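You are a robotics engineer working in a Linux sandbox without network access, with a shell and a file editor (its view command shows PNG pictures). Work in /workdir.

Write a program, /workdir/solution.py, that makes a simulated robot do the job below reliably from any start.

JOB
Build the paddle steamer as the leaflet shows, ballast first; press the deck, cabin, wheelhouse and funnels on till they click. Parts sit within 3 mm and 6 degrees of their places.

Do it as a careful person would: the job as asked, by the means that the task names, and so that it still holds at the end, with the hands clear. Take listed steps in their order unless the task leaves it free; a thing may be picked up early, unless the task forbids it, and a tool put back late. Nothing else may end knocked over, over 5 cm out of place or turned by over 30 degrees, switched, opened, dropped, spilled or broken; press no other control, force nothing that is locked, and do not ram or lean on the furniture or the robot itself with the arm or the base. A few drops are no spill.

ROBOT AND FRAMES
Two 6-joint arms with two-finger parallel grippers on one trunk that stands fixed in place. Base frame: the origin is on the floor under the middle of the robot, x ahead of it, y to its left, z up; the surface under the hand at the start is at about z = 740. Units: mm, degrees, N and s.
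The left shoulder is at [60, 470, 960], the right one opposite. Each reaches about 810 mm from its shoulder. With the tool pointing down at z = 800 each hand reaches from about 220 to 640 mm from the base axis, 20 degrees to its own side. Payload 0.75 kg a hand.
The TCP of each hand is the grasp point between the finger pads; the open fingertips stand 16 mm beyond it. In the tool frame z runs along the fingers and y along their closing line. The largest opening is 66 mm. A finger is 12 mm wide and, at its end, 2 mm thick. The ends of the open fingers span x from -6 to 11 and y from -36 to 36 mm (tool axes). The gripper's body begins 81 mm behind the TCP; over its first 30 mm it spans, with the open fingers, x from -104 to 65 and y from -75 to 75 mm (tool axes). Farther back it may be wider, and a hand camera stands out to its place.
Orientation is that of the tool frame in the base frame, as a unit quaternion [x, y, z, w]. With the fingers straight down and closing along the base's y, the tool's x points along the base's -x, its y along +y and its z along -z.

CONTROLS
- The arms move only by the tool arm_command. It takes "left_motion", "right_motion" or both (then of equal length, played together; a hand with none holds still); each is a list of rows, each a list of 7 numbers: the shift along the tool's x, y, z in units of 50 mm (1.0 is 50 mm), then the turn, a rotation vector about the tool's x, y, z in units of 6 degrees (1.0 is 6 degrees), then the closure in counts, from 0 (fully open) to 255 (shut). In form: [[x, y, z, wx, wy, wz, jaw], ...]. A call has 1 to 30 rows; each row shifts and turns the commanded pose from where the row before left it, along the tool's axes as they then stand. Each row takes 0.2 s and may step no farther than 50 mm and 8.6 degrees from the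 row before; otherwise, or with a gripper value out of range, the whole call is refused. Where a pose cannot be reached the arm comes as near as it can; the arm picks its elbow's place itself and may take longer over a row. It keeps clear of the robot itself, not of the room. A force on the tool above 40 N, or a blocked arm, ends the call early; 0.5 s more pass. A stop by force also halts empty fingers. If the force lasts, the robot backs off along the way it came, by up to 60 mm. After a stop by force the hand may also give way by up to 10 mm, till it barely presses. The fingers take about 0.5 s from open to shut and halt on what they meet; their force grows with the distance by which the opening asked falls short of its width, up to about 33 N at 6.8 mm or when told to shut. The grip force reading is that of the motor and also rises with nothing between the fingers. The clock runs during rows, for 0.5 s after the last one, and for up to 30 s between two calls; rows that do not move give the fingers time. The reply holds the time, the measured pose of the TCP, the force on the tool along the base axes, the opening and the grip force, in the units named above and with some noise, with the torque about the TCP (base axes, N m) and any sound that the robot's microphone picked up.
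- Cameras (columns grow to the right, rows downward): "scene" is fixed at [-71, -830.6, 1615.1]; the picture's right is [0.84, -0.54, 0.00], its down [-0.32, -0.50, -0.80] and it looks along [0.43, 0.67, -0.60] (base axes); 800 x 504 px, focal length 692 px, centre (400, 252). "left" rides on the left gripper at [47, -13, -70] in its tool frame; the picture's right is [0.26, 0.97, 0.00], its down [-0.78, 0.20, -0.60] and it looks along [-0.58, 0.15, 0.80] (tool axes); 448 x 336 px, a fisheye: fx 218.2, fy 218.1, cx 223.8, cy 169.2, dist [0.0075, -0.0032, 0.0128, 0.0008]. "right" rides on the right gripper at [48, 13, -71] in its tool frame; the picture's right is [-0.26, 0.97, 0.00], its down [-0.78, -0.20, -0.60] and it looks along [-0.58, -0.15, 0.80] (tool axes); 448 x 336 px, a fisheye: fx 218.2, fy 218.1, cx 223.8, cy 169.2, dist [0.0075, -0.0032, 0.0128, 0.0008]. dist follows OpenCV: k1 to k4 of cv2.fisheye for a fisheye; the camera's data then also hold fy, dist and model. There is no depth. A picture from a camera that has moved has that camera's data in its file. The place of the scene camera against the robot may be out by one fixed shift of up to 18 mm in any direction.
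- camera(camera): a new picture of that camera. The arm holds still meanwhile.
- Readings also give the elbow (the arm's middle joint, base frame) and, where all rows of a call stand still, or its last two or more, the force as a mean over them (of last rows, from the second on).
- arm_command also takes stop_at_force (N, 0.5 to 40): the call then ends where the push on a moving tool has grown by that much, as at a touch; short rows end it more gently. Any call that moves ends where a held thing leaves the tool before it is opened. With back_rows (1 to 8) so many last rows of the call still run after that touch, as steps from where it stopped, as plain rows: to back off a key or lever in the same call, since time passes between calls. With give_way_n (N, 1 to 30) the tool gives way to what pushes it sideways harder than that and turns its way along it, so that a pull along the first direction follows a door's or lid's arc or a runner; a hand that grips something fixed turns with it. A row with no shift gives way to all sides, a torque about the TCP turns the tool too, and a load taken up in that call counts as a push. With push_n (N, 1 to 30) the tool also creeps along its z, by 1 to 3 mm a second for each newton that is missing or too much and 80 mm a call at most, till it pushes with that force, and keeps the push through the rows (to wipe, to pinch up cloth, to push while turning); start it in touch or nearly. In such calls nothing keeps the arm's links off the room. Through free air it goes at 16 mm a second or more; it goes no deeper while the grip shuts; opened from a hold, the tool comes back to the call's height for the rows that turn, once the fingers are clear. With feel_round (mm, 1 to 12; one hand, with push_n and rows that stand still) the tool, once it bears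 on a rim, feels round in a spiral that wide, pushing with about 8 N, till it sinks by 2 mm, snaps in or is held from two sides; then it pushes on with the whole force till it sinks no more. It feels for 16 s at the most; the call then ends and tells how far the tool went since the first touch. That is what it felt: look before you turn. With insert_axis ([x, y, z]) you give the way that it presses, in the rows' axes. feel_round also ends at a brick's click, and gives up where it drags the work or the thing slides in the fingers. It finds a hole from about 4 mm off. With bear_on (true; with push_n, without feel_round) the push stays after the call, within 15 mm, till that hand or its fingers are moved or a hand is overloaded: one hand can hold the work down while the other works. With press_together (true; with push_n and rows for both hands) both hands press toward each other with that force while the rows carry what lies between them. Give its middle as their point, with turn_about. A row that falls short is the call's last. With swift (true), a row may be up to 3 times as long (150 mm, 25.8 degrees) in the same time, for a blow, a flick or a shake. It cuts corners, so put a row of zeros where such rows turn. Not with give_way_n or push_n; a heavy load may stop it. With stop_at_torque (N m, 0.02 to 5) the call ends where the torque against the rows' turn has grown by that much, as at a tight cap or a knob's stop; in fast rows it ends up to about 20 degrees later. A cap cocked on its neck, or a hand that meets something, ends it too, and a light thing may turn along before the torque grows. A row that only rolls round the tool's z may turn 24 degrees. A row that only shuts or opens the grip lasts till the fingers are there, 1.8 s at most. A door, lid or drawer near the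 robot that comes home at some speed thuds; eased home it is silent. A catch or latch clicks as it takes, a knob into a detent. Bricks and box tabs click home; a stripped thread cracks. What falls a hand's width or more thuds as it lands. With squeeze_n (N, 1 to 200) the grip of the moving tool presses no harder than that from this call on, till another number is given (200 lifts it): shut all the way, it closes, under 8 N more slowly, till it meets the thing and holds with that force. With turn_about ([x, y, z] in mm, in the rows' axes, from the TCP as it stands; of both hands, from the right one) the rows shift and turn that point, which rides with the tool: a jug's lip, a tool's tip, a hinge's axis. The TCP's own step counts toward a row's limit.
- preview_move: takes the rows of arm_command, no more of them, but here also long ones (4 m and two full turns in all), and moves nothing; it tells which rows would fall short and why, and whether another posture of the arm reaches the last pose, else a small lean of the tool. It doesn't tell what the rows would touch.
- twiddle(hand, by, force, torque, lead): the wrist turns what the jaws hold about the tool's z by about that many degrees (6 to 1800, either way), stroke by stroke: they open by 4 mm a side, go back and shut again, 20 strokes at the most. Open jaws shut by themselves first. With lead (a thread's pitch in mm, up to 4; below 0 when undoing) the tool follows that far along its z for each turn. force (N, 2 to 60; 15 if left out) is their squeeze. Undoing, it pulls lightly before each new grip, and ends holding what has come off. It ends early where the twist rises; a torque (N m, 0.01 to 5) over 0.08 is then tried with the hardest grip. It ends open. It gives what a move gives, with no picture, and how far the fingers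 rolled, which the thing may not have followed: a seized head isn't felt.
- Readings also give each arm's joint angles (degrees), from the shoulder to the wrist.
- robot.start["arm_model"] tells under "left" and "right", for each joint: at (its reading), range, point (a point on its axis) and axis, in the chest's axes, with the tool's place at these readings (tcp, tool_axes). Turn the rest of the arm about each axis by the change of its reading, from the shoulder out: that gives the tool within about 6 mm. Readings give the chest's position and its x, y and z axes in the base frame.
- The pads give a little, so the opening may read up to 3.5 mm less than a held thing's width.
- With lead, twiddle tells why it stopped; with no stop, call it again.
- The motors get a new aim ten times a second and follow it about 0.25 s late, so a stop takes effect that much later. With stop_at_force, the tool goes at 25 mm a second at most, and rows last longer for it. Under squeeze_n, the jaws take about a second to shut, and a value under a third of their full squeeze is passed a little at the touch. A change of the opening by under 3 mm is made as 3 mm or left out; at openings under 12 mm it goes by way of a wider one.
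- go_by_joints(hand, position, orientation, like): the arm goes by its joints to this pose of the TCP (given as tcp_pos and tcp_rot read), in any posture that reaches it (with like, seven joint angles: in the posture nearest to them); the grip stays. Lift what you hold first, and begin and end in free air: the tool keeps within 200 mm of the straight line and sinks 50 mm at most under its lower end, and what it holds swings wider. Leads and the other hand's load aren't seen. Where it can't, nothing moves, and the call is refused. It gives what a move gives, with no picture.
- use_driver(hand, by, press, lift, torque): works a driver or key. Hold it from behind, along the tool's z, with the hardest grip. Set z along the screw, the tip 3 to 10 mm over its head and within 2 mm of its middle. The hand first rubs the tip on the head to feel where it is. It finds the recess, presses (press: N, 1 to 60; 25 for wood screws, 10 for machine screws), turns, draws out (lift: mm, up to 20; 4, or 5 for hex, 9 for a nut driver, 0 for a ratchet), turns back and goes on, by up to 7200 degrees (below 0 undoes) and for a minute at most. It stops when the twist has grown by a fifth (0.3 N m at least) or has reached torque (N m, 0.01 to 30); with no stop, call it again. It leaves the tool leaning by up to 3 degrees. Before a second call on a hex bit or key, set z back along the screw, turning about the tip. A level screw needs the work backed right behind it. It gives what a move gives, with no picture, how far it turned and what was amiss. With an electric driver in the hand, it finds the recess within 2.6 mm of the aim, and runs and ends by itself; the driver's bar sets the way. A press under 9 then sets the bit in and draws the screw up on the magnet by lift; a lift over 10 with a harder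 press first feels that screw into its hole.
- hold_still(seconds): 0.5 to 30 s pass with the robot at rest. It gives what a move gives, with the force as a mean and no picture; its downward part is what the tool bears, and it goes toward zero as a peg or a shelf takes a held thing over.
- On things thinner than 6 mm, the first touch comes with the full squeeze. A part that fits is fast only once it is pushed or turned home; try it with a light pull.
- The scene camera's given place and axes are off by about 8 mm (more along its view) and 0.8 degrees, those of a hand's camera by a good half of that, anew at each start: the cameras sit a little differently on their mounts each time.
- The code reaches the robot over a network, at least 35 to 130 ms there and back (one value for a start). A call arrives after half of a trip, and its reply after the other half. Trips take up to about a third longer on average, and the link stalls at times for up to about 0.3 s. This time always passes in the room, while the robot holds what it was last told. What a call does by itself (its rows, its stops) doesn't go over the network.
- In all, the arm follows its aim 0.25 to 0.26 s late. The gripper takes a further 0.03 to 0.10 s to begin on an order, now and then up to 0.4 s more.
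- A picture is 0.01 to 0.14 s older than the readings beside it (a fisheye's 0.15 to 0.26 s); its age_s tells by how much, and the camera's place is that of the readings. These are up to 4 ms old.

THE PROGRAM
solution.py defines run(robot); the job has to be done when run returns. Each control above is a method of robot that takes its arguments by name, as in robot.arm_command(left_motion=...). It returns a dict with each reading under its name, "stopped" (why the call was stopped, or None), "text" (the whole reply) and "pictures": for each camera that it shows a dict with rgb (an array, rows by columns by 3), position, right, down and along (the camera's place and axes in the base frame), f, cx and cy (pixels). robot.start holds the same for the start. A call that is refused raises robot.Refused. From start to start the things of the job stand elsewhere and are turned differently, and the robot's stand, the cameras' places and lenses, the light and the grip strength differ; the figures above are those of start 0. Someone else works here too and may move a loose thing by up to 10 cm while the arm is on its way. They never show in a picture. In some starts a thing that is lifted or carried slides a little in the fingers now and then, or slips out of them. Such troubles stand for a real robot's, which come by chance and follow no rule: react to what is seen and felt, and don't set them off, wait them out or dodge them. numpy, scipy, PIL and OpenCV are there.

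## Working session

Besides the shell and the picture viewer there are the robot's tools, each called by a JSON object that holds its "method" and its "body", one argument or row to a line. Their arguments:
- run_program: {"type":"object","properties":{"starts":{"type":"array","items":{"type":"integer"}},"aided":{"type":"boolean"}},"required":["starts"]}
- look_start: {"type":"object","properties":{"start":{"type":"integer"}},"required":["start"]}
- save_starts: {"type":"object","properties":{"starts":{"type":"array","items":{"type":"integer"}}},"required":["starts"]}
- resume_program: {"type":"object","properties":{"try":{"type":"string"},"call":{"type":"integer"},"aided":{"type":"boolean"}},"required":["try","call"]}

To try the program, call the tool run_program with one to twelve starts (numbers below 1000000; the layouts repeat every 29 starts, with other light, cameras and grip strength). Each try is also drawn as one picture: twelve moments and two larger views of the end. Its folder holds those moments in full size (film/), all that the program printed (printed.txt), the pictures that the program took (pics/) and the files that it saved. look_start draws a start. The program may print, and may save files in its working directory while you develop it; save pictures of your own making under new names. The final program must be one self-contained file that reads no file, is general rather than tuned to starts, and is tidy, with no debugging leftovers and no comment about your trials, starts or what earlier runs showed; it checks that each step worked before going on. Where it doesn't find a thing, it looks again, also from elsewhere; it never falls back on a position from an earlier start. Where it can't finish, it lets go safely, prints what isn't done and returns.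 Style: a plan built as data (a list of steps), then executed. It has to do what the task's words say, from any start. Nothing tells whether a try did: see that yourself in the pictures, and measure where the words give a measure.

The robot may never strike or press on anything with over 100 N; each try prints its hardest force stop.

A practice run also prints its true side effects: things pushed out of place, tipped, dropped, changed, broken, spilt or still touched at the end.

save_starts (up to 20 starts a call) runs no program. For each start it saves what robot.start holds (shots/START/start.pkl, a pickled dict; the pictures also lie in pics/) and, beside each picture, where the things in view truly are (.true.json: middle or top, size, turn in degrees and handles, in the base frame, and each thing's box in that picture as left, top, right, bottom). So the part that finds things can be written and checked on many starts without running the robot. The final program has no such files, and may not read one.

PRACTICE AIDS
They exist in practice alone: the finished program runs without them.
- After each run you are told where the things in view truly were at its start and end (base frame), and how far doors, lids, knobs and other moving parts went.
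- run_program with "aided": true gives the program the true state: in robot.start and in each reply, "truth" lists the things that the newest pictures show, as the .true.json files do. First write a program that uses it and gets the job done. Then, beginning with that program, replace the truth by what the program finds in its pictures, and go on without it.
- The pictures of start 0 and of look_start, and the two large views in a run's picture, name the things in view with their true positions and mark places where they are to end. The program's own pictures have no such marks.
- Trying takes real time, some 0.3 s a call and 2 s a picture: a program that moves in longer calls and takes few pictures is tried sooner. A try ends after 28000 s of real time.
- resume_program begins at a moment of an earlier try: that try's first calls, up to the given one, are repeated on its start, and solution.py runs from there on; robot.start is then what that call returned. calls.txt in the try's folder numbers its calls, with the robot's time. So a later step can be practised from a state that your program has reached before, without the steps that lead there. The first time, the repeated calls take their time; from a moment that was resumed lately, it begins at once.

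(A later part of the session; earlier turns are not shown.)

```bash
cd /workdir; sed -n 860,1330p solution.py
```

```text
        view.place(tool @ self.mount, fingers(view.gap, 0.4), tool)
        return view

    # Motion

    def send(self, rows, **options):
        for first in range(0, len(rows), 30):
            motion = [[float(value) for value in row] for row in rows[first:first + 30]]
            reply = self.robot.arm_command(**{self.name + "_motion": motion}, **options)
            self.note(reply)
            if reply["stopped"] or "out of reach" in reply["text"]:
                self.command = None
                raise Mishap(f"the {self.name} arm fell short: {reply['stopped'] or 'out of reach'}")

    def anchor(self):
        """Rows are steps from the last command, of which long ways lose track: sets it to where the arm is."""
        self.command = self.command_for(self.joints)
        with suppress(self.robot.Refused):
            self.note(self.robot.go_by_joints(hand=self.name, position=self.command[:3, 3].tolist(), like=self.angles,
                                              orientation=Rotation.from_matrix(self.command[:3, :3]).as_quat().tolist()))

    def rows_to(self, command):
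        step, self.command = inverse(self.command) @ command, command
        rotation = turn_vector(step)
        count = int(max(np.linalg.norm(step[:3, 3]) / 49, np.linalg.norm(rotation) / 8.5)) + 1
        return [[*step[:3, 3] @ turn(rotation * k / count) / (50 * count), *rotation / (6 * count), self.jaw]
                for k in range(count)]

    def follow(self, path):
        """Goes through a list of postures, and then eases off so that the joints do not creep on."""
        if self.command is None:
            self.anchor()
        rows, turning, direction, self.parked = [], self.joints, np.zeros(6), False
        for joints in [*path, path[-1]]:
            moved = abs(joints - turning) > 0.025
            direction, turning = np.where(moved, np.sign(joints - turning), direction), np.where(moved, joints, turning)
            rows += self.rows_to(self.command_for(joints, direction))
        self.send(rows + self.rows_to(self.command_for(path[-1])))

    def line(self, start, end, pace):
        """The postures along a straight way between two poses, slowing down at its end."""
        change = difference(end, start)
        count = int(max(np.linalg.norm(change[:3]) / pace, np.linalg.norm(change[3:]) / 6)) + 1
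        shares = [*np.arange(1, count) / count, 1 - 0.3 / count, 1]
        path = self.joints_for(np.array([nudged(start, change * share) for share in shares]))
        if np.isnan(path).any() or abs(np.diff(path, axis=0)).max() > 90:
            raise Mishap(f"the {self.name} arm cannot go straight there")
        return list(path)

    def slide(self, tool, pace=12):
        self.follow(self.line(self.tool, tool, pace))

    def feel_in(self):
        """Bearing lightly on a rim, feels round till what it holds sinks in."""
        with suppress(Mishap):      # the robot ends the call when it has sunk
            self.send([[0] * 6 + [self.jaw]] * 2, push_n=8, feel_round=3, insert_axis=(-self.tool[2, :3]).tolist())
        self.command = None

    def press(self):
        """Pushes straight down, ever harder, till something is heard to snap home."""
        joints = self.joints
        with suppress(Mishap):      # the robot's own force limit may end the push
            for push in range(10, 46, 5):
                if not self.clicked:
                    self.send(self.rows_to(self.command_for(joints, 0, push)) + [[0] * 6 + [self.jaw]])
        self.follow([self.joints])

    def settle(self, tool, point=(0, 0, 0), tolerance=0.45, tries=3):
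        """Takes out what is left of the error at a point of the tool, above all sideways.

        Small steps are left to the wrist, whose joints stick least.
        """
        slack, missed = np.array([tolerance, tolerance, 2, 1, 1, 1]), np.zeros(6)
        for _ in range(tries):
            joints, now = self.joints, self.tool
            error = np.r_[apply(tool, point) - apply(now, point), difference(tool, now)[3:]] / slack
            if abs(error).max() < 1:
                break
            slopes, reluctance = self.slopes(joints, point) / slack[:, None], np.array([30, 15, 15, 0.1, 0.1, 0.1])
            for _ in range(2):
                step = np.linalg.solve(slopes.T @ slopes + np.diag(reluctance), slopes.T @ error)
                reluctance = np.where(abs(step) < FRICTION * [0.3, 0.2, 0.3, 0, 0, 0.5], 1e9, 0.1)
            extra = np.where(missed * step > 0, 0.6 * missed, 0)
            self.follow([joints + (step + extra) / 2, joints + step + extra])
            missed = np.clip(joints + step + extra - self.joints, -0.3, 0.3)

    def set_opening(self, opening, at_once=True):
        self.jaw = int(round(255 * np.clip(1 - opening / WIDEST, 0, 1)))
        if at_once:
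            self.send([[0] * 6 + [self.jaw]] * 2)


# ---------------------------------------------------------------- what is where

TABLE = 740.0
TABLE_FROM, TABLE_TO = np.array([170, -680]), np.array([870, 680])
PLINTH = (183, 850)             # how far forward and how high the robot's own body reaches
COLUMN = (120, 960)             # the radius and height of the column under each shoulder
WOBBLE = doubt(0.8, 0.25)       # of a calibrated camera's pose
# The gripper's body in the tool's axes: boxes round the fingers' rail, the boom across it, and the camera.
BODY = np.array([[[-35, 35], [-76, 76], [-230, -81]], [[-106, 66], [-28, 28], [-230, -90]], [[30, 67], [-28, 28], [-90, -63]]])


@dataclass(eq=False)
class Thing:
    kind: Kind
    frame: np.ndarray
    covariance: np.ndarray = field(default_factory=lambda: doubt(2, 2))
    score: float = 2            # how well the pictures bear it out

    @property
    def solid(self):
        return self.kind.shape, self.frame

    @property
    def middle(self):
        return self.kind.middle(self.frame)

    @property
    def skin(self):
        return apply(self.frame, self.kind.skin)

    @property
    def level(self):
        return self.frame[2, 3] + self.kind.platform[1]

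    @property
    def outward(self):
        """The level directions out over each side of its platform."""
        outline = self.kind.platform[0]
        return np.cross(unit(np.c_[np.roll(outline, -1, 0) - outline, np.zeros(len(outline))]), Z) @ self.frame[:3, :3].T

    def beyond(self, points):
        """How far the points lie beyond each side of its platform."""
        outline, outward = self.kind.platform[0], self.outward[:, :2]
        corners = apply(self.frame, np.c_[outline, np.zeros(len(outline))])[:, :2]
        return points[..., :2] @ outward.T - (corners * outward).sum(1)

    def overlaps(self, other):
        near = np.linalg.norm(self.middle - other.middle) < self.kind.shape.radius + other.kind.shape.radius
        return near and (cKDTree(self.skin).query(other.skin)[0] < 4).mean() > 0.35


def gripper_corners(tools, openings):
    """For each tool pose, sixteen corners of the fingers and then those of the gripper's body."""
    boxes = [[(x0, x1), (-y, y), (z,)] for z, x0, x1, _, y in FINGER[[3, 5, 6, 7]]]
    boxes += [[x, y, np.linspace(*z, 3)] for x, y, z in BODY]
    corners = np.array([corner for box in boxes for corner in itertools.product(*box)])
    spread = Y * np.sign(corners) * (np.arange(len(corners)) < 16)[:, None]
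    return apply(tools, corners + spread * np.reshape(openings, (-1, 1, 1)) / 2)


def clearance(tools, openings, points, enough=30):
    """For each tool pose, how near the gripper comes to the points, on its way in along its fingers too."""
    result = np.full(len(tools), float(enough))
    for number, (tool, half) in enumerate(zip(tools, np.broadcast_to(openings, len(tools)) / 2)):
        x, y, z = tool[:3, :3].T @ (points - tool[:3, 3]).T
        near = (z < 16 + enough) & (abs(y) < 76 + enough) & (abs(x + 20) < 87 + enough) & (z > BODY.min() - enough)
        if near.any():
            x, y, z = x[near], abs(y[near]), z[near]
            back, front, outer = (np.interp(z, FINGER[:, 0], FINGER[:, column]) for column in (1, 2, 4))
            gaps = [np.max([back - x, x - front, half - y, y - half - outer, z - 16], 0)]
            gaps += [np.max([box[0, 0] - x, x - box[0, 1], y - box[1, 1], z - box[2, 1]], 0) for box in BODY]
            result[number] = min(enough, np.min(gaps))
    return result


class Room:
    def __init__(self):
        self.boards, self.leaflet = [], []
        self.stands = []        # that parts were taken from
        self.loose = []         # parts that lie about
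        self.boat = []          # the hull, and the parts fitted so far
        self.held = []
        self.failed = []        # tool poses at which taking or leaving a part did not work

    @property
    def things(self):
        return [*self.leaflet, *self.loose, *self.boat, *self.held]

    @property
    def floor(self):
        """The height that the arms keep above on their ways; higher while the mast could stand anywhere."""
        return TABLE + (70 if any(thing.kind.name == "mast" and thing.score > 1.08 for thing in self.things) else 125)

    def lying(self, kind):
        """The loose parts of a kind, the surest first."""
        return sorted((thing for thing in self.loose if thing.kind is kind), key=lambda thing: -thing.score)

    def wanted(self, kind):
        return kind.count - sum(thing.kind is kind for thing in self.boat + self.held)

    def add(self, thing):
        """Takes a new find in among the loose parts, unless surer ones rule it out."""
        rivals = [other for other in self.things if other.overlaps(thing)]
        if thing.score > thing.kind.least - 0.3 and all(other in self.loose and other.score < thing.score for other in rivals):
            self.loose = [other for other in self.loose if other not in rivals] + [thing]
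            extra = self.lying(thing.kind)[self.wanted(thing.kind):]
            self.loose = [other for other in self.loose if other not in extra]

    def obstacles(self, but=None):
        things = self.leaflet + self.stands + self.loose + self.boat
        return np.vstack([np.zeros((1, 3))] + [thing.skin for thing in things if thing is not but])

    def rims(self, within=0):
        """Points along the boards' edges, or so far within them."""
        points = KINDS["board"].shape.points
        return np.vstack([np.zeros((1, 3))] + [apply(board.frame, points - within * np.sign(points)) for board in self.boards])

    @property
    def platforms(self):
        return [thing for thing in self.boards + self.boat if thing.kind.platform]

    def ground(self, points, margin=0):
        """The height of the table, or of a board or the boat, under the points."""
        height = np.full(np.shape(points)[:-1], TABLE)
        for thing in self.platforms:
            level = thing.level - (points[..., :2] - thing.frame[:2, 3]) @ thing.frame[:2, 2]
            height = np.where(thing.beyond(points).max(-1) < margin, np.maximum(height, level), height)
        return height

    def afloat(self, thing):
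        """By how much a thing seems to hover, as far as that can be an error of the arm's height."""
        return np.clip(thing.kind.lowest(thing.frame) - self.ground(thing.middle), 0, 4)

    def headroom(self, points):
        """How far the lowest of the points is above the ground, or above the robot's own body."""
        x, y, z = np.moveaxis(points, -1, 0)
        robot = np.maximum((x < PLINTH[0]) * PLINTH[1], (np.hypot(x - SHOULDER[0], abs(y) - SHOULDER[1]) < COLUMN[0]) * COLUMN[1])
        return (z - np.maximum(robot, self.ground(points, 2))).min(-1)

    def move_boat(self, frame):
        change = frame @ inverse(self.boat[0].frame)
        for thing in self.boat:
            thing.frame = change @ thing.frame


# ---------------------------------------------------------------- keeping track of the loose parts

SEARCH_ORDER = ("hull", "deck", "cabin", "wheelhouse", "wheel", "lifebuoy", "funnel", "barrel", "mast", "pennant",
                "funnel top", "ballast")
GOOD = 1.2          # a score that leaves no doubt


def cover(view, kind, frame, others):
    """How well the colours bear out a part at a pose (-1 to 1), and the share of it that the picture can show."""
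    corners = view.project(apply(frame, kind.shape.corners))
    step = max(0.8, np.ptp(corners, axis=0).max() / 45)
    grid = np.stack(np.meshgrid(*(np.arange(a - 4 * step, b + 5 * step, step) for a, b in zip(corners.min(0), corners.max(0)))), -1)
    pixels = grid.reshape(-1, 2)
    rays = view.rays(pixels)
    depth, paints, _ = cast(view.eye, rays, [(kind.shape, frame)])
    other_depth, other_paints, _ = cast(view.eye, rays, others)
    clear, inside = view.shows(pixels) & (sample(view.open, pixels) > 0.5), np.isfinite(depth)
    shown = inside & clear & (depth < other_depth)
    filled = binary_fill_holes(inside.reshape(grid.shape[:2])).astype(np.uint8)
    ring = (cv2.dilate(filled, np.ones((9, 9))) > filled).ravel() & clear & (other_paints != kind.paint)
    telling = shown & (paints != "mirror")
    own = view.likeness(pixels[telling], paints[telling]) @ (other_paints[telling] != kind.paint) / (telling.sum() + 1)
    spill = 0.25 if kind.paint == "tan" else sample(view.like(kind.paint), pixels[ring]).sum() / (ring.sum() + 1)
    return own - spill, shown.sum() / (inside.sum() + 1)


def about_middle(kind, frame, covariance):
    """The covariance of a part's pose, from that of a frame at its middle."""
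    arm = lever(frame[:3, 3] - kind.middle(frame))
    return arm @ covariance @ arm.T


def weigh(room, views, kind, guess, covariance, schedule=MEDIUM, but=None):
    """Fits a part to the pictures, and scores it by its edges and its colours."""
    others = [thing.solid for thing in room.things if thing is not but and thing.score > thing.kind.least]
    found = fit(views, [(kind.shape, pose())], guess, about_middle(kind, guess, covariance), schedule, others,
                WOBBLE if len(views) > 1 else None, 160 * max(1, kind.shape.radius / 30))
    covers, shares = np.array([cover(view, kind, found.frame, others) for view in views]).T
    score = found.quality + covers @ shares / (shares.sum() + 1e-6) - 0.3 * max(0, 1.3 - shares.sum())
    return Thing(kind, found.frame, found.covariance, score)


def best_views(views, point, radius):
    """The pictures, three at the most, that show the surroundings of a point best."""
    around = point + 0.6 * radius * np.array([X, Y, -X, -Y, 0 * X])
    worth = [(view.shows(view.project(around)) * sample(view.open, view.project(around))).mean()
             / np.linalg.norm(point - view.eye) for view in views]
    return [views[number] for number in np.argsort(worth)[::-1][:3] if worth[number] > 1 / 650]


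def patches(room, view, kind):
    """The patches of a kind's paint, of about its size, that nothing known explains: promise, middle pixel and radius."""
    mask, gap, speck = (view.like(kind.paint) * view.open > 0.5).astype(np.uint8), 5, 2
    if kind.paint == "tan":         # the table has the same colour, but lacks the sharp shading
        mask, gap, speck = cv2.erode(mask, np.ones((5, 5))) * (view.crispness() > 0.4), 25, 11
    for thing in room.things:
        if thing.score > thing.kind.least and (thing.kind.paint != "tan" or kind.paint in ("tan", "brown")):
            drawn = silhouette(thing.kind, thing.frame, lambda points: view.project(points).clip(-999, 999), mask.shape)
            mask *= cv2.dilate(drawn, np.ones((7, 7))) == 0
    mask = cv2.morphologyEx(cv2.morphologyEx(mask, cv2.MORPH_CLOSE, np.ones((gap, gap))), cv2.MORPH_OPEN, np.ones((speck, speck)))
    found, slack = [], 1.25 if kind.name == "mast" else 1       # a standing mast is slight from above, and shows from afar
    for outline in cv2.findContours(mask, cv2.RETR_EXTERNAL, cv2.CHAIN_APPROX_NONE)[0]:
        middle, radius = cv2.minEnclosingCircle(outline)
        spot = view.on_level(middle, TABLE + 20)
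        scale = np.linalg.norm(spot - view.eye) / view.focal[0]
        share = cv2.contourArea(cv2.convexHull(outline)) * scale ** 2 / kind.bulk
        if (0.2 / slack ** 3 < share < 4 and scale < 1.6 * slack and angle_between(view.eye - spot, Z) < 55 * slack
                and (spot[:2] > TABLE_FROM).all() and (spot[:2] < TABLE_TO).all()):
            crisp = np.percentile(sample(view.crispness(), outline[:, 0]), 30)
            found.append((crisp * min(share, 0.8, 1.2 / share) / scale, np.array(middle), radius * scale))
    return found


def footings(room, view, kind, pixel, rest):
    """The heights, and leans over a board's edge, at which a part seen at that pixel may lie."""
    height = kind.middle(kind.resting(turn(rest), 0 * Z))[2]
    found = [(TABLE, None)] * bool(room.ground(view.on_level(pixel, TABLE + height), -15) == TABLE)
    for thing in room.platforms:
        spot = view.on_level(pixel, thing.level + height)
        beyond = thing.beyond(spot)
        if beyond.max() < 10 and room.ground(spot, -8) < thing.level + 3:
            found.append((thing.level, None))
        if thing in room.boards and -10 < beyond.max() < kind.shape.radius + 8:
            found.append((TABLE, turn(np.cross(Z, thing.outward[beyond.argmax()]) * np.degrees(BOARD / 1.3 / kind.shape.radius))))
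        if thing in room.boards and beyond.max() < 0 and kind.name == "lifebuoy":
            found.append((thing.level + STAND, None))
    return found


def explain(room, views, view, kind, pixel, span):
    """The likeliest way for a part of that kind to lie where one of the pictures has that pixel."""
    views = list({view: 0, **dict.fromkeys(best_views(views, view.on_level(pixel, TABLE + 20), kind.shape.radius))})[:3]
    found = []
    for rest in kind.rests:
        for ground, lean in footings(room, view, kind, pixel, rest):
            covariance = doubt([5, 5, 0.8], [0.7, 0.7, 15]) if lean is None else doubt([5, 5, 3], [8, 8, 15])
            for guess in guesses(view, kind, pixel, span, ground, rest, np.eye(3) if lean is None else lean):
                found.append(weigh(room, views, kind, guess, covariance))
                found[-1].score -= kind.odd * (rest != kind.rests[0]) + 0.07 * (rest == INVERTED) + 0.04 * (lean is not None)
    return sorted(found, key=lambda thing: -thing.score)[:1]


def scan(room, views, patience=8):
    """Looks through the pictures for the parts that are still to be fitted and not well known yet."""
    for kind in (KINDS[name] for name in SEARCH_ORDER):
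        tried = []
        while sum(thing.score > GOOD for thing in room.lying(kind)) < room.wanted(kind) and len(tried) < patience:
            options = [(promise, view, pixel, radius) for view in views for promise, pixel, radius in patches(room, view, kind)
                       if not any(view is other and np.linalg.norm(pixel - place) < 6 for other, place in tried)]
            if not options:
                break
            _, view, pixel, radius = max(options, key=lambda option: option[0])
            tried.append((view, pixel))
            for thing in explain(room, views, view, kind, pixel, max(radius, kind.shape.radius) * 0.7):
                room.add(thing)
        for view in views:      # the colour maps take much memory
            view.maps.pop(kind.paint, None)


def review(room, views, target=None):
    """Brings the boards and the loose parts up to date with new pictures; the target is worked out afresh."""
    if not views:
        room.loose = [thing for thing in room.loose if thing is not target]
        return
    for board in room.boards:
        found = fit(views, [(board.kind.shape, pose())], board.frame, doubt([6, 6, 0.01], [0.001, 0.001, 1.5]), FAR[1:],
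                    [thing.solid for thing in room.things], WOBBLE, 200)
        if found.quality > 0.55 and found.length > 200:
            board.frame = found.frame
    for thing in [thing for thing in room.loose if thing is not target] + [target] * (target in room.loose):
        kind, others = thing.kind, [other.solid for other in room.things if other is not thing]
        near = [view for view in views if np.linalg.norm(thing.middle - view.eye) < 200 + kind.shape.radius
                and cover(view, kind, thing.frame, others)[1] > 0.7]
        if thing is target or (near and thing in room.loose):
            room.loose.remove(thing)
            near = near or views
            found = [weigh(room, near, kind, thing.frame, doubt([4, 4, 1], [1.5, 1.5, 5]))]
            if thing is target or found[0].score < kind.least:
                found[0].score -= 0.05
                found += explain(room, near, near[-1], kind, near[-1].project(thing.middle), 0.5 * kind.shape.radius + 5)
            best = max(found, key=lambda thing: thing.score)
            if kind.name == "ballast":      # no picture tells on which side it lies, so what is known of that is kept
                best.frame = min(best.frame, best.frame @ QUARTER_ROLL, key=lambda frame: -abs(frame[:3, 2] @ thing.frame[:3, 2]))
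            room.add(best)
    scan(room, views)


# ---------------------------------------------------------------- ways through the room

SIGHT = unit([-0.26, 0.08, 0.96])      # from a camera, in its tool's axes, to where the fingers hide least
LOOKING = np.array([turn(Z * yaw) @ DOWN @ turn(Y * pitch) @ turn(X * roll)
                    for yaw in range(0, 360, 20) for pitch in (-20, 0, 18, 36) for roll in (-24, 0, 24)])


def raised(arm, tool, height):
    """The pose brought up to a height (along the fingers, if they are empty), and drawn in as far as the arm needs."""
    way = Z if arm.load or tool[2, 2] > -0.5 else tool[:3, 2] / tool[2, 2]
    tool = shifted(tool, way * max(0, height - tool[2, 3]))
    inward = unit((arm.shoulder - tool[:3, 3]) * [1, 1, 0])
    tools = shifted(tool, inward * np.array([0, *range(6, 200, 6), *range(-6, -100, -6)])[:, None])
    easy = np.isfinite(arm.strain(tools))
    return tools[easy.argmax()] if easy.any() else None


def travel(room, arm, goal, dip=0, margin=18):
    """Goes up, across and down to a pose, no higher than the things on the way ask for."""
    start, points, floor, best = arm.tool, room.obstacles(), room.floor - dip, (-np.inf, None)
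    tree = cKDTree(points)
    opening = arm.gap if arm.load else max(arm.gap, WIDEST * (1 - arm.jaw / 255))
    for lift in (0, 15, 30, 45, 60, 80, 105, 135, 170):
        corners = [raised(arm, tool, min(start[2, 3], goal[2, 3]) + lift) for tool in (start, goal)]
        if any(corner is None for corner in corners):
            break
        first, last = (arm.joints_for(corner) for corner in corners)
        count = int((abs(last - first) / [3.5, 4, 6, 7, 7, 7]).max()) + 2
        across = np.linspace(first, last, count)
        tools = arm.pose_at(np.linspace(first, last, 2 * count))
        gripper = gripper_corners(tools, opening)
        spare = [clearance(tools, opening, points).min(), gripper[..., 2].min() - floor + margin, room.headroom(gripper).min() + 8]
        if arm.load:
            swept = apply(tools @ arm.grip, arm.load.kind.skin[::3])
            spare += [tree.query(swept, distance_upper_bound=30)[0].min(), room.headroom(swept).min()]
        best = max(best, (min(spare), (corners, across)), key=lambda entry: entry[0])
        if best[0] >= margin:
            break
    if best[0] < 5:
        raise Mishap(f"no free way for the {arm.name} arm")
    (up, over), across = best[1]
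    path = [*(arm.line(start, up, 25) if not np.allclose(start, up) else []), *across]
    path += arm.line(over, goal, 20) if not np.allclose(over, goal) else [across[-1]]
    arm.follow(path)
    arm.command = None


def viewpoint(room, arm, target, distance, earlier=(), dip=0):
    """The best pose from which the arm's camera sees a point, unlike the earlier ones; None if there is none."""
    reaches = distance * np.array([1, 1.2, 1.45, 1.75])
    sights = arm.mount[:3, 3] + SIGHT * [1, arm.side, 1] * reaches[:, None]
    tools = pose(target - np.einsum("rij,dj->dri", LOOKING, sights), LOOKING)
    costs = arm.strain(tools) + 3 * (reaches[:, None] / distance - 1)
    tools, costs = tools[np.isfinite(costs)], costs[np.isfinite(costs)]
    eyes, corners = apply(tools, arm.mount[None, :3, 3])[:, 0], gripper_corners(tools, WIDEST)
    slant = angle_between(eyes - target, Z)
    costs += (angle_between(tools[:, :3, 2], -Z) / 40) ** 2 + ((slant - 20) / 18) ** 2
    costs += abs(arm.joints_for(tools) - arm.joints).max(1) / 130
    for tool in earlier:
        unlike = np.linalg.norm(turn_vector(tools[:, :3, :3] @ tool[:3, :3].T), axis=1)
        costs += 4 * np.exp(-(unlike / 60) ** 2 - (np.linalg.norm(tools[:, :3, 3] - tool[:3, 3], axis=1) / 200) ** 2)
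    allowed = (corners[..., 2].min(1) > room.floor - dip) & (room.headroom(corners) > 12)
    if not room.leaflet:
        allowed &= corners[..., 0].max(1) < TABLE_TO[0] - 190
    points = room.obstacles()
    for number in np.flatnonzero(allowed)[np.argsort(costs[allowed])]:
        if clearance(tools[number, None], WIDEST, points)[0] > 22:
            return tools[number]
    return None


def park(room, arm):
    if not arm.parked:
        travel(room, arm, pose([300, 450 * arm.side, TABLE + 210], turn(Z * 60 * -arm.side) @ DOWN))
        arm.parked = True


# ---------------------------------------------------------------- the first look round, and calibration

OFFSET_DOUBT = np.array([1.2, 0.6, 0.6, 3, 2.5, 3])
CELL = 4
TABLE_CELLS = np.stack(np.meshgrid(*(np.arange(a, b, CELL) for a, b in zip(TABLE_FROM, TABLE_TO)), TABLE + BOARD), -1)[:, :, 0]
WOOD = np.array([1.15, 1, 0.74])


def balance_white(arm, views):
    """Sets the camera's gains so that the table's wood has its usual colour."""
```

```bash
cd /workdir; sed -n 1330,1740p solution.py
```

```text
    """Sets the camera's gains so that the table's wood has its usual colour."""
    wood = []
    for view in views:
        pixels = view.project(TABLE_CELLS[10:-10, 10:-50])
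        colours = sample(view.rgb, pixels[view.shows(pixels) & (sample(view.open, pixels) == 1)])
        hue, saturation, value = cv2.cvtColor(colours[None] / 255, cv2.COLOR_RGB2HSV)[0].T
        wood.append(colours[(abs(hue - 40) < 18) & (saturation > 0.12) & (value > 0.3)])
    wood = np.vstack(wood)
    arm.gains = arm.gains * WOOD / np.median(wood / wood[:, 1:2], 0)
    for view in views:
        view.develop(arm.gains)


def find_mount(arm, views):
    """Finds how the camera sits on the hand, from where the fingers show in its pictures."""
    for view in views:
        view.frame, view.fingers = arm.mount, []
    about_camera = lever(-arm.mount[:3, 3])
    found = fit(views, [(fingers(views[0].gap), pose())], pose(), about_camera @ doubt(4.5, 0.3) @ about_camera.T,
                ((30, 12), (20, 8), *FAR[2:]), limit=600)
    arm.mount = inverse(found.frame) @ arm.mount
    for view in views:
        arm.placed(view)


def paint_map(views, paint):
    """How much each cell of the table looks like the paint; near pictures count most."""
    total, weight = 0, 1e-3
    for view in views:
        pixels = view.project(TABLE_CELLS)
        clear = view.shows(pixels) * sample(view.open, pixels) * (300 / np.linalg.norm(TABLE_CELLS - view.eye, axis=-1)) ** 4
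        total, weight = total + clear * sample(view.like(paint), pixels), weight + clear
    return total / weight


def hull_spot(views):
    red = cv2.blur(paint_map(views, "red"), (110 // CELL, 110 // CELL))
    return TABLE_CELLS[np.unravel_index(red.argmax(), red.shape)] - BOARD * Z


def find_boards(views):
    teal = cv2.morphologyEx((paint_map(views, "teal") > 0.5).astype(np.uint8), cv2.MORPH_CLOSE, np.ones((3, 3)))
    boards = []
    for outline in cv2.findContours(teal, cv2.RETR_EXTERNAL, cv2.CHAIN_APPROX_SIMPLE)[0]:
        middle, (length, width), yaw = cv2.minAreaRect(outline)
        if min(length, width) * CELL > 180:
            guess = pose([*TABLE_FROM + np.array(middle) * CELL, TABLE], turn(Z * (yaw + 90 * (length > width))))
            found = fit(views, [(KINDS["board"].shape, pose())], guess, doubt([15, 15, 0.1], [0.1, 0.1, 5]), FAR[1:-1],
                        wobble=doubt(2, 0.7), limit=200)
            boards.append(Thing(KINDS["board"], found.frame))
    return boards


def find_leaflet(views):
    """Tries places for the leaflet, and takes the one with most white just within its outline and least just beyond."""
    kind = KINDS["leaflet"]
    foot = [(0, y, 10, 0, y, -20) for y in range(-200, 201, 40)]
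    sides = [(0, 198 * side, z, 0, 225 * side, z) for side in (1, -1) for z in (10, 40, 70)]
    probes = apply(spin(Y * 27), np.reshape(foot + sides, (-1, 3)))
    probes[:, 0] += np.minimum(probes[:, 2], 0)
    probes[:, 2] = np.maximum(probes[:, 2], 0)
    frames = np.array([pose([x, y, TABLE], turn(Z * yaw)) for x in range(560, 840, 10) for y in range(-300, 301, 20)
                       for yaw in range(-12, 13, 4)])
    points, total, weight = apply(frames, probes), 0, 0.1
    for view in views:
        pixels = view.project(points)
        clear = view.shows(pixels) * sample(view.open, pixels) * (300 / np.linalg.norm(points - view.eye, axis=-1)) ** 2
        total, weight = total + clear * sample(view.like("white"), pixels), weight + clear
    white = total / weight
    guess = frames[(white[:, ::2] * (1 - white[:, 1::2])).sum(1).argmax()]
    return Thing(kind, fit(views, [(kind.shape, pose())], guess, doubt([10, 15, 0.1], [0.1, 1, 3]), FAR[1:-1],
                           wobble=doubt(2, 0.7), limit=200).frame)


def sighting(view, landmark, starts, prior, schedule):
    """What one picture tells of a landmark: its pose against the camera, and a weight for the errors of that."""
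    solids = [(landmark.kind.shape, pose())]
    found = max((fit([view], solids, start, prior, schedule, limit=300) for start in starts), key=lambda f: f.quality)
    found = fit([view], solids, found.frame, doubt(15, 5), NEAR, limit=900)
    if found.quality < 0.38 or found.length < (450 if landmark.kind.name == "hull" else 120):
        return []
    arm = lever(found.frame[:3, 3] - view.eye)
    spread = np.linalg.inv(found.evidence + 1e-4 * np.eye(6)) + doubt(0.5, [0.7, 0.7, 0.2]) + arm @ doubt(0.4, 0.1) @ arm.T
    return [(view, landmark, inverse(view.frame) @ found.frame, np.linalg.cholesky(np.linalg.inv(spread)).T)]


def calibrate(arms, sightings):
    """Finds the joints' offsets and the landmarks' places that make the sightings agree; returns the worst miss."""
    views, seen, relatives, weights = zip(*sightings)
    landmarks, reads = list(dict.fromkeys(seen)), np.array([view.read for view in views])
    which, owners = [landmarks.index(landmark) for landmark in seen], [arms.index(view.arm) for view in views]

    def unpack(values):
        frames = [nudged(landmark.frame, np.array([x, y, 0, 0, 0, yaw]) * 30)
                  for landmark, (x, y, yaw) in zip(landmarks, values[12:].reshape(-1, 3))]
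        return values[:12].reshape(2, 6) * OFFSET_DOUBT, np.array(frames)

    def misses(values):
        offsets, frames = unpack(values)
        cameras = np.array([arm.pose_at(reads + offset) @ arm.mount for arm, offset in zip(arms, offsets)])
        errors = difference(cameras[owners, np.arange(len(views))] @ relatives, frames[which])
        return np.r_[np.einsum("nij,nj->ni", weights, errors).ravel(), values]

    values = np.zeros(12 + 3 * len(landmarks))
    for loss in ("soft_l1", "cauchy"):
        values = least_squares(misses, values, loss=loss, f_scale=2, max_nfev=30).x
    worst, (offsets, frames) = abs(misses(values)).max(), unpack(values)
    for arm, offset in zip(arms, offsets):
        arm.offsets = offset
    for landmark, frame in zip(landmarks, frames):
        landmark.frame = frame
    return worst


def look(room, arm, point, distance, earlier=(), dip=0):
    """Takes a picture of a point, from a side unlike those of the earlier pictures."""
    tool = viewpoint(room, arm, point, distance, [view.fingers[0][1] for view in earlier if view.arm is arm], dip)
    if tool is None:
        raise Mishap(f"the {arm.name} camera cannot look there")
    arm.set_opening(WIDEST, at_once=False)
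    travel(room, arm, tool, dip + 5)
    return arm.snap()


def table_spots(arm):
    """Points on an arm's half of the table whose surroundings together cover it."""
    return [np.array([x, y * arm.side, TABLE]) for x, y in ((330, 200), (310, 450), (520, 450), (700, 450), (720, 260), (560, 210))]


def sight_hull(room, arms, hull, views):
    """Close looks at the hull. The arms take turns, so that the sightings disagree if it is moved meanwhile."""
    sightings = []
    for arm, count in ((arms[1], 2), (arms[0], 4), (arms[1], 2)):
        arm.offsets = np.zeros(6)
        for _ in range(count):
            view = look(room, arm, hull.middle, 170, views, dip=30)
            views.append(view)
            starts = guesses(view, hull.kind, view.project(hull_spot([view])), 90, TABLE)
            for found in sighting(view, hull, starts, doubt(15, 5), FAR):
                sightings.append(found)
                seen = view.frame @ found[2]
                hull.frame = hull.kind.resting(turn(Z * heading(seen[:, 0])), np.r_[hull.kind.middle(seen)[:2], TABLE])
        park(room, arm)
    return sightings


def survey(room, arms):
    """Looks over the whole table with each camera, calibrates the arms, and finds what stands there."""
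    views = []
    for arm, other in (arms, arms[::-1]):
        park(room, other)
        for spot in table_spots(arm):
            views.append(look(room, arm, spot, 235, views))
        balance_white(arm, views[-6:])
        find_mount(arm, views[-6:])
    hull = Thing(KINDS["hull"], pose(hull_spot(views)))
    for tolerance in (14, 14, np.inf):
        sightings = sight_hull(room, arms, hull, views)
        if len(sightings) >= 3 and calibrate(arms, sightings) < tolerance:
            break
    else:
        raise Mishap("the hull was not found")
    room.boards = find_boards([view.arm.placed(view) for view in views])
    calibrate(arms, [found for view in views for landmark in [*room.boards, hull]
                     for found in sighting(view, landmark, [landmark.frame], doubt(4, 1.5), MEDIUM)])
    room.leaflet, room.loose = [find_leaflet([view.arm.placed(view) for view in views])], [hull]
    scan(room, views, patience=20)


# ---------------------------------------------------------------- how to take hold of the parts

PAD = np.array([3.4, 0, 16])        # the middle of the fingertips, in the tool's axes
TRIES = 4                           # how often a part is offered up before it is gripped anew
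REGRIP = 2.5                        # what it costs to put a part down and take it again
# How far a grip may be askew and short, and by how much the fingers open wider than the part; the best ways first.
MAKESHIFTS = ((0, 0, 10), (0, 1.5, 10), (0, 0, 5), (10, 0, 12), (0, 1.5, 5), (10, 2, 12), (20, 0, 15), (0, 4, 10), (20, 3, 15))
SNUG = 3                            # the fingers narrow to this much over a part's width as they come down to the table
PITCHES = [start + step for start in range(0, 360, 90) for step in (*np.arange(0, 90, 7.5), 41.5, 48.5)]
UNSTEADY = {("mast", UPRIGHT), ("wheel", (30, 0, 0))}      # no part is put down like this


@dataclass
class Pinch:
    """A line along which the fingers can close on a part."""
    centre: tuple
    axis: np.ndarray
    width: float
    depth: float = 5        # how far the fingertips reach beyond the line
    cost: float = 0
    rough: bool = False     # good enough to move the part on the table, not to fit it


def wall_pinches():
    middle = inset(OUTLINE, 1.75)
    walls = [(a + (b - a) * share, unit(b - a)) for a, b in zip(middle, np.roll(middle, -1, 0))
             for share in ((0.1, 0.25, 0.5, 0.75, 0.9) if np.linalg.norm(b - a) > 100 else (0.5,))]
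    return [Pinch((*at, RIM - 9), np.cross(Z, [*along, 0]), 3.5, 6, np.linalg.norm(at + [15, 0]) / 30 - 1.4) for at, along in walls]


def all_round(centre, *details):
    return [Pinch(centre, turn(Z * yaw) @ X, *details) for yaw in range(0, 180, 15)]


PINCHES = {
    "hull": wall_pinches(),
    "ballast": [Pinch((0, 0, 15), Y, 20), Pinch((7, 0, 11), Y, 20, cost=1), Pinch((0, 0, 15), X, 30, rough=True),
                Pinch((0, 4, 11), X, 30, rough=True), Pinch((0, 5, 10), Z, 21, rough=True)],
    "wheel": [Pinch((18, 0, 0), Z, 50.6), Pinch((0, 0, 23.6), X, 52, cost=3, rough=True)],
    "deck": [Pinch((-14, 0, 8), Y, 38.3), Pinch((6, 0, 8), Y, 38.3, cost=0.6), *all_round((78, 0, 9.5), 16.2, 4, 1, True),
             *all_round((-88, 24, 9.5), 8.6, 4, 2.5, True), *all_round((-88, -24, 9.5), 8.6, 4, 2.5, True)],
    "barrel": [Pinch((0, 0, 19), Y, 20.2)],
    "lifebuoy": [Pinch((0, 0, 4.9), Y, 30, depth=3), Pinch((0, 0, 4.9), Y, 30, 0, 2, True)],
    "cabin": [Pinch((0, 0, 17), Y, 45.5), Pinch((28, 0, 36), X, 20.3, 3, 2, True), Pinch((10, 17, 14.6), Z, ROOF, 5, 2, True),
              Pinch((10, -17, 14.6), Z, ROOF, 5, 2, True), *all_round((-4, 0, 38), 12.7, 4, 1, True)],
    "funnel": [Pinch((0, 0, 26), Y, 20), Pinch((0, 0, 22), Y, 20, 2.5, 1), Pinch((0, 0, 44), Y, 13.4, 2.5, 3, True),
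               Pinch((0, 0, 23), Z, 46, 0, 3, True)],
    "wheelhouse": [Pinch((0, 0, 17), Y, 37), Pinch((0, 0, 17), X, 29, cost=0.3), Pinch((0, 8, 15), Z, 30, cost=2, rough=True)],
    "mast": [Pinch((0, 0, 42), Y, 12), Pinch((0, 0, 60), Y, 12, cost=0.3), Pinch((0, 0, 52), Y, 12, 2, 1)],
    "funnel top": [Pinch((0, 0, 8.5), Y, 22, depth=4.5)],
    "pennant": [Pinch((0, 0, 13), Y, 12), Pinch((0, 0, 11), Z, 22, 3, 1, True),
                *(Pinch((0, 0, 13), turn(Z * yaw) @ X, 12, -1.5, 2, True) for yaw in (-28, 28))],
}


class Grips:
    """All the tool poses, in a part's axes, with which its pinches can be made."""

    def __init__(self, kind):
        frames, pinches = [], []
        for pinch, sign, pitch in itertools.product(PINCHES[kind.name], (1, -1), PITCHES):
            y, z = sign * pinch.axis, -X if abs(pinch.axis[2]) > 0.5 else -Z
            rotation = np.c_[np.cross(y, z), y, z] @ turn(Y * pitch)
            frames.append(pose(pinch.centre + rotation @ (pinch.depth * Z - PAD), rotation))
            pinches.append(pinch)
        free = clearance(np.array(frames), np.array([pinch.width + SNUG for pinch in pinches]), kind.skin) > 0
        self.frames, self.pinches = np.array(frames)[free], [pinch for pinch, ok in zip(pinches, free) if ok]
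        self.widths, self.costs, self.rough = np.array([(pinch.width, pinch.cost, pinch.rough) for pinch in self.pinches]).T


def effort(room, arm, frames, grips, widths, points, wider=10, fussy=1, rough=False):
    """What it costs to have the tool in each grip on a part in each of the poses; infinite where it cannot be done.

    The points are those of the things in the way; a rough reckoning takes the gripper's body for a ball.
    """
    tilt, slope = (np.degrees(np.arccos(np.clip(-frames[:, 2, :3] @ grips[:, :3, axis].T, -1, 1))) for axis in (2, 1))
    slope, result = abs(slope - 90), np.full(tilt.shape, np.inf)
    row, column = np.nonzero((tilt < 54) & (slope < 44))
    tools = frames[row] @ grips[column]
    costs = arm.strain(tools) + arm.strain(shifted(tools, 15 * Z - 15 * tools[:, :3, 2]))
    costs += fussy * (tilt[row, column] / 50) ** 2 + (slope[row, column] / 22) ** 2 + 12 * (slope[row, column] > 26)
    for failed in room.failed:
        costs += 2 * np.exp(-(((tools - failed) / [0.55, 0.55, 0.55, 20]) ** 2).sum((1, 2)))
    row, column, tools, costs = (values[np.isfinite(costs)] for values in (row, column, tools, costs))
    corners = gripper_corners(tools, widths[column] + SNUG)
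    tips, body = room.headroom(corners[:, :16]), room.headroom(corners[:, 16:])
    costs += np.where((tips > 0.4) & (body > 4), np.exp(-tips / 1.5) + 2 * np.exp(-body / 8), np.inf)
    possible = np.isfinite(costs)
    if rough:
        spare = cKDTree(points).query(apply(tools[possible], [(-20, 0, -130)])[:, 0], distance_upper_bound=130)[0]
        costs[possible] += np.maximum(130 - spare, 0) / 8
    else:
        spare = clearance(tools[possible], widths[column[possible]] + wider, points)
        costs[possible] += np.where(spare > 0.8, 3 * np.exp(-spare / 3.5), np.inf)
    result[row, column] = costs
    return result


def free_spots(room, arm, thing):
    """Points on the bare table within the arm's reach; first those that are handy and leave a part most room."""
    spots = np.array([[x, y * arm.side, TABLE] for x in range(240, 600, 20) for y in range(0, 481, 20)], float)
    spots = spots[room.ground(spots, 20) == TABLE]
    worth = np.minimum(cKDTree(room.obstacles(thing)[:, :2]).query(spots[:, :2])[0] - thing.kind.shape.radius, 110)
    return spots[np.argsort(0.35 * abs(np.linalg.norm((spots - arm.shoulder)[:, :2], axis=1) - 360) - worth)]


def stopovers(room, arm, thing):
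    """Poses in which a part can be put down to be gripped anew."""
    kind, others = thing.kind, cKDTree(room.obstacles(thing)[:, :2])
    attitudes = np.array([kind.resting(turn(Z * yaw) @ turn(rest), 0 * Z) for rest in kind.rests
                          if rest != INVERTED and (kind.name, rest) not in UNSTEADY
                          for yaw in range(0, 360 if kind.folds or rest != UPRIGHT else 1, 15 if kind.folds else 30)])
    corners = kind.shape.corners[ConvexHull(kind.shape.corners).vertices]
    outlines, taken, found = apply(attitudes, np.vstack([corners, kind.skin[::40]])), [], []
    for spot in free_spots(room, arm, thing):
        if len(taken) < 3 and all(np.linalg.norm(spot - other) > 70 for other in taken):
            points = outlines + spot
            free = (others.query(points[..., :2])[0] > 25) & (room.ground(points, 10) == TABLE)
            free = (free & (points[..., 0] > TABLE_FROM[0] + 50) & (abs(points[..., 1]) < TABLE_TO[1] - 190)).all(1)
            if free.mean() > 0.3:
                taken.append(spot)
                found += list(shifted(attitudes[free], spot))
    return found


def present_grip(arm):
    """The grip that an arm has, as a stack of one; drawn back a little, as the fingertips may touch what the part is set on."""
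    return (inverse(arm.grip) @ pose(-2 * Z))[None]


def resting_place(room, arm):
    """The easiest pose in which to leave the part that an arm holds; at worst, it is set down just as it hangs."""
    thing, width = arm.load, np.array([arm.pinch.width])
    frames = np.reshape([stop @ thing.kind.twins() for stop in stopovers(room, arm, thing)], (-1, 4, 4))
    costs = effort(room, arm, frames, present_grip(arm), width, room.obstacles(thing))
    if np.isfinite(costs).any():
        return frames[costs.argmin()]
    frame = thing.kind.resting(DOWN @ arm.grip[:3, :3], free_spots(room, arm, thing)[0])
    return shifted(frame, -Z * min(0, room.headroom(gripper_corners(frame @ present_grip(arm), width + 10))[0] - 2))


class Route:
    """The cheapest way to bring a part to its goal, putting it down on the way to grip it anew where that helps."""

    def __init__(self, room, arms, thing, goal, fitting):
        self.room, self.arms, self.thing, self.fitting = room, arms, thing, fitting
        kind = thing.kind
        self.grips, self.twins = Grips(kind), kind.twins()
        self.goals = goal @ self.twins
        self.stops = {arm: stopovers(room, arm, thing) for arm in arms}
        self.onward, self.from_stop = {}, {}
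        for arm in arms:
            direct = self.at_goal(arm, self.grips.frames, self.grips.widths, self.grips.rough).min(0)
            at_stops = self.at_stops(arm, self.grips.frames, self.grips.widths).min(1)
            self.onward[arm] = direct + self.grips.costs
            for _ in range(3):
                self.from_stop[arm] = (at_stops + self.onward[arm]).min(1) + REGRIP
                by_stop = (at_stops + self.from_stop[arm][:, None]).min(0, initial=np.inf)
                self.onward[arm] = np.minimum(direct, by_stop) + self.grips.costs

    def near(self, frame, give=2.5):
        """Points on the things round a pose, and on the boards' edges; those a finger may brush."""
        points = np.vstack([self.room.obstacles(self.thing), self.room.rims(give)])
        return points[np.linalg.norm(points - frame[:3, 3], axis=1) < 330]

    def at_goal(self, arm, grips, widths, rough):
        costs = effort(self.room, arm, self.goals, grips, widths, self.near(self.goals[0]), 7, 1 + 8 * self.fitting)
        return np.where(rough * self.fitting > 0, np.inf, costs)

    def at_stops(self, arm, grips, widths):
        points = self.room.obstacles(self.thing)[::5]
        costs = [effort(self.room, arm, stop @ self.twins, grips, widths, points, rough=True) for stop in self.stops[arm]]
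        return np.reshape(costs, (-1, len(self.twins), len(grips)))

    def best_grip(self):
        """The arm to take the part with, the part's pose, the tool's pose in the part's axes, and the pinch.

        Where no grip is free, the fingers come a little askew or short; they square the part as they shut.
        """
        frames, points, best = self.thing.frame @ self.twins, self.near(self.thing.frame), (np.inf,)
        for askew, short, wider in MAKESHIFTS:
            for arm, way in itertools.product(self.arms, {askew, -askew}):
                useful = np.flatnonzero(np.isfinite(self.onward[arm]))
                grips = self.grips.frames[useful] @ pose(PAD - short * Z) @ spin(Z * way) @ pose(-PAD)
                costs = effort(self.room, arm, frames, grips, self.grips.widths[useful], points, wider) + self.onward[arm][useful]
                if costs.size and costs.min() < best[0]:
                    twin, grip = np.unravel_index(costs.argmin(), costs.shape)
                    best = (costs.min(), arm, frames[twin], grips[grip], self.grips.pinches[useful[grip]])
            if np.isfinite(best[0]):
                return best[1:]
            frames = self.thing.frame @ self.thing.kind.twins(72)
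        raise Mishap(f"the {self.thing.kind.name} cannot be gripped where it lies")

    def best_destination(self, arm):
        """Where to bring the part as the arm holds it: a pose, and whether that is the goal."""
        grip, width = present_grip(arm), np.array([arm.pinch.width])
        direct = self.at_goal(arm, grip, width, arm.pinch.rough)[:, 0] + 100 * (arm.tries >= TRIES)
        by_stop = self.at_stops(arm, grip, width)[..., 0] + self.from_stop[arm][:, None]
        for number in np.argsort(by_stop, None)[:np.sum(by_stop < direct.min())]:
            frame = self.stops[arm][number // len(self.twins)] @ self.twins[number % len(self.twins)]
            if clearance(frame @ grip, width + 10, self.near(frame))[0] > 12:
                return frame, False
        if np.isinf(direct.min()):
            return resting_place(self.room, arm), False
        return self.goals[direct.argmin()], True


# ---------------------------------------------------------------- the plan


@dataclass
class Step:
    name: str
    kind: str
    on: str = None          # the earlier step whose part carries this one
    at: tuple = (0, 0, 0)   # its place, in that part's axes
    entry: float = 0        # how far above that place it first meets its socket or peg
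    click: bool = False
    turned: tuple = UPRIGHT
    hides: bool = False     # in the fingers, it hides the boat from the camera
    shows: bool = True      # it can still be seen on the finished boat

    @property
    def place(self):
        return pose(self.at, turn(self.turned))


PLAN = [
    Step("hull", "hull", shows=False),
    Step("fore ballast", "ballast", "hull", (BALLAST_BAYS[1], 0, FLOOR), 6.5, shows=False),
    Step("aft ballast", "ballast", "hull", (BALLAST_BAYS[0], 0, FLOOR), 6.5, shows=False),
    Step("paddle wheel", "wheel", "hull", AXLE, 17, turned=ON_SIDE),
    Step("deck", "deck", "hull", (0, 0, DECK), 7, click=True, hides=True),
    Step("port barrel", "barrel", "deck", (44, 22, 0), 6.6),
    Step("starboard barrel", "barrel", "deck", (44, -22, 0), 6.6),
    Step("port lifebuoy", "lifebuoy", "deck", (-88, 24, 0), 16.2),
    Step("starboard lifebuoy", "lifebuoy", "deck", (-88, -24, 0), 16.2),
    Step("cabin", "cabin", "deck", (-24, 0, 0), 16, click=True),
    Step("aft funnel", "funnel", "cabin", (-31, 0, ROOF), 14.8, click=True),
    Step("fore funnel", "funnel", "cabin", (-4, 0, ROOF), 14.8, click=True),
    Step("wheelhouse", "wheelhouse", "cabin", (28, 0, ROOF), 9.3, click=True),
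    Step("mast", "mast", "deck", (78, 0, 0), 16),
```

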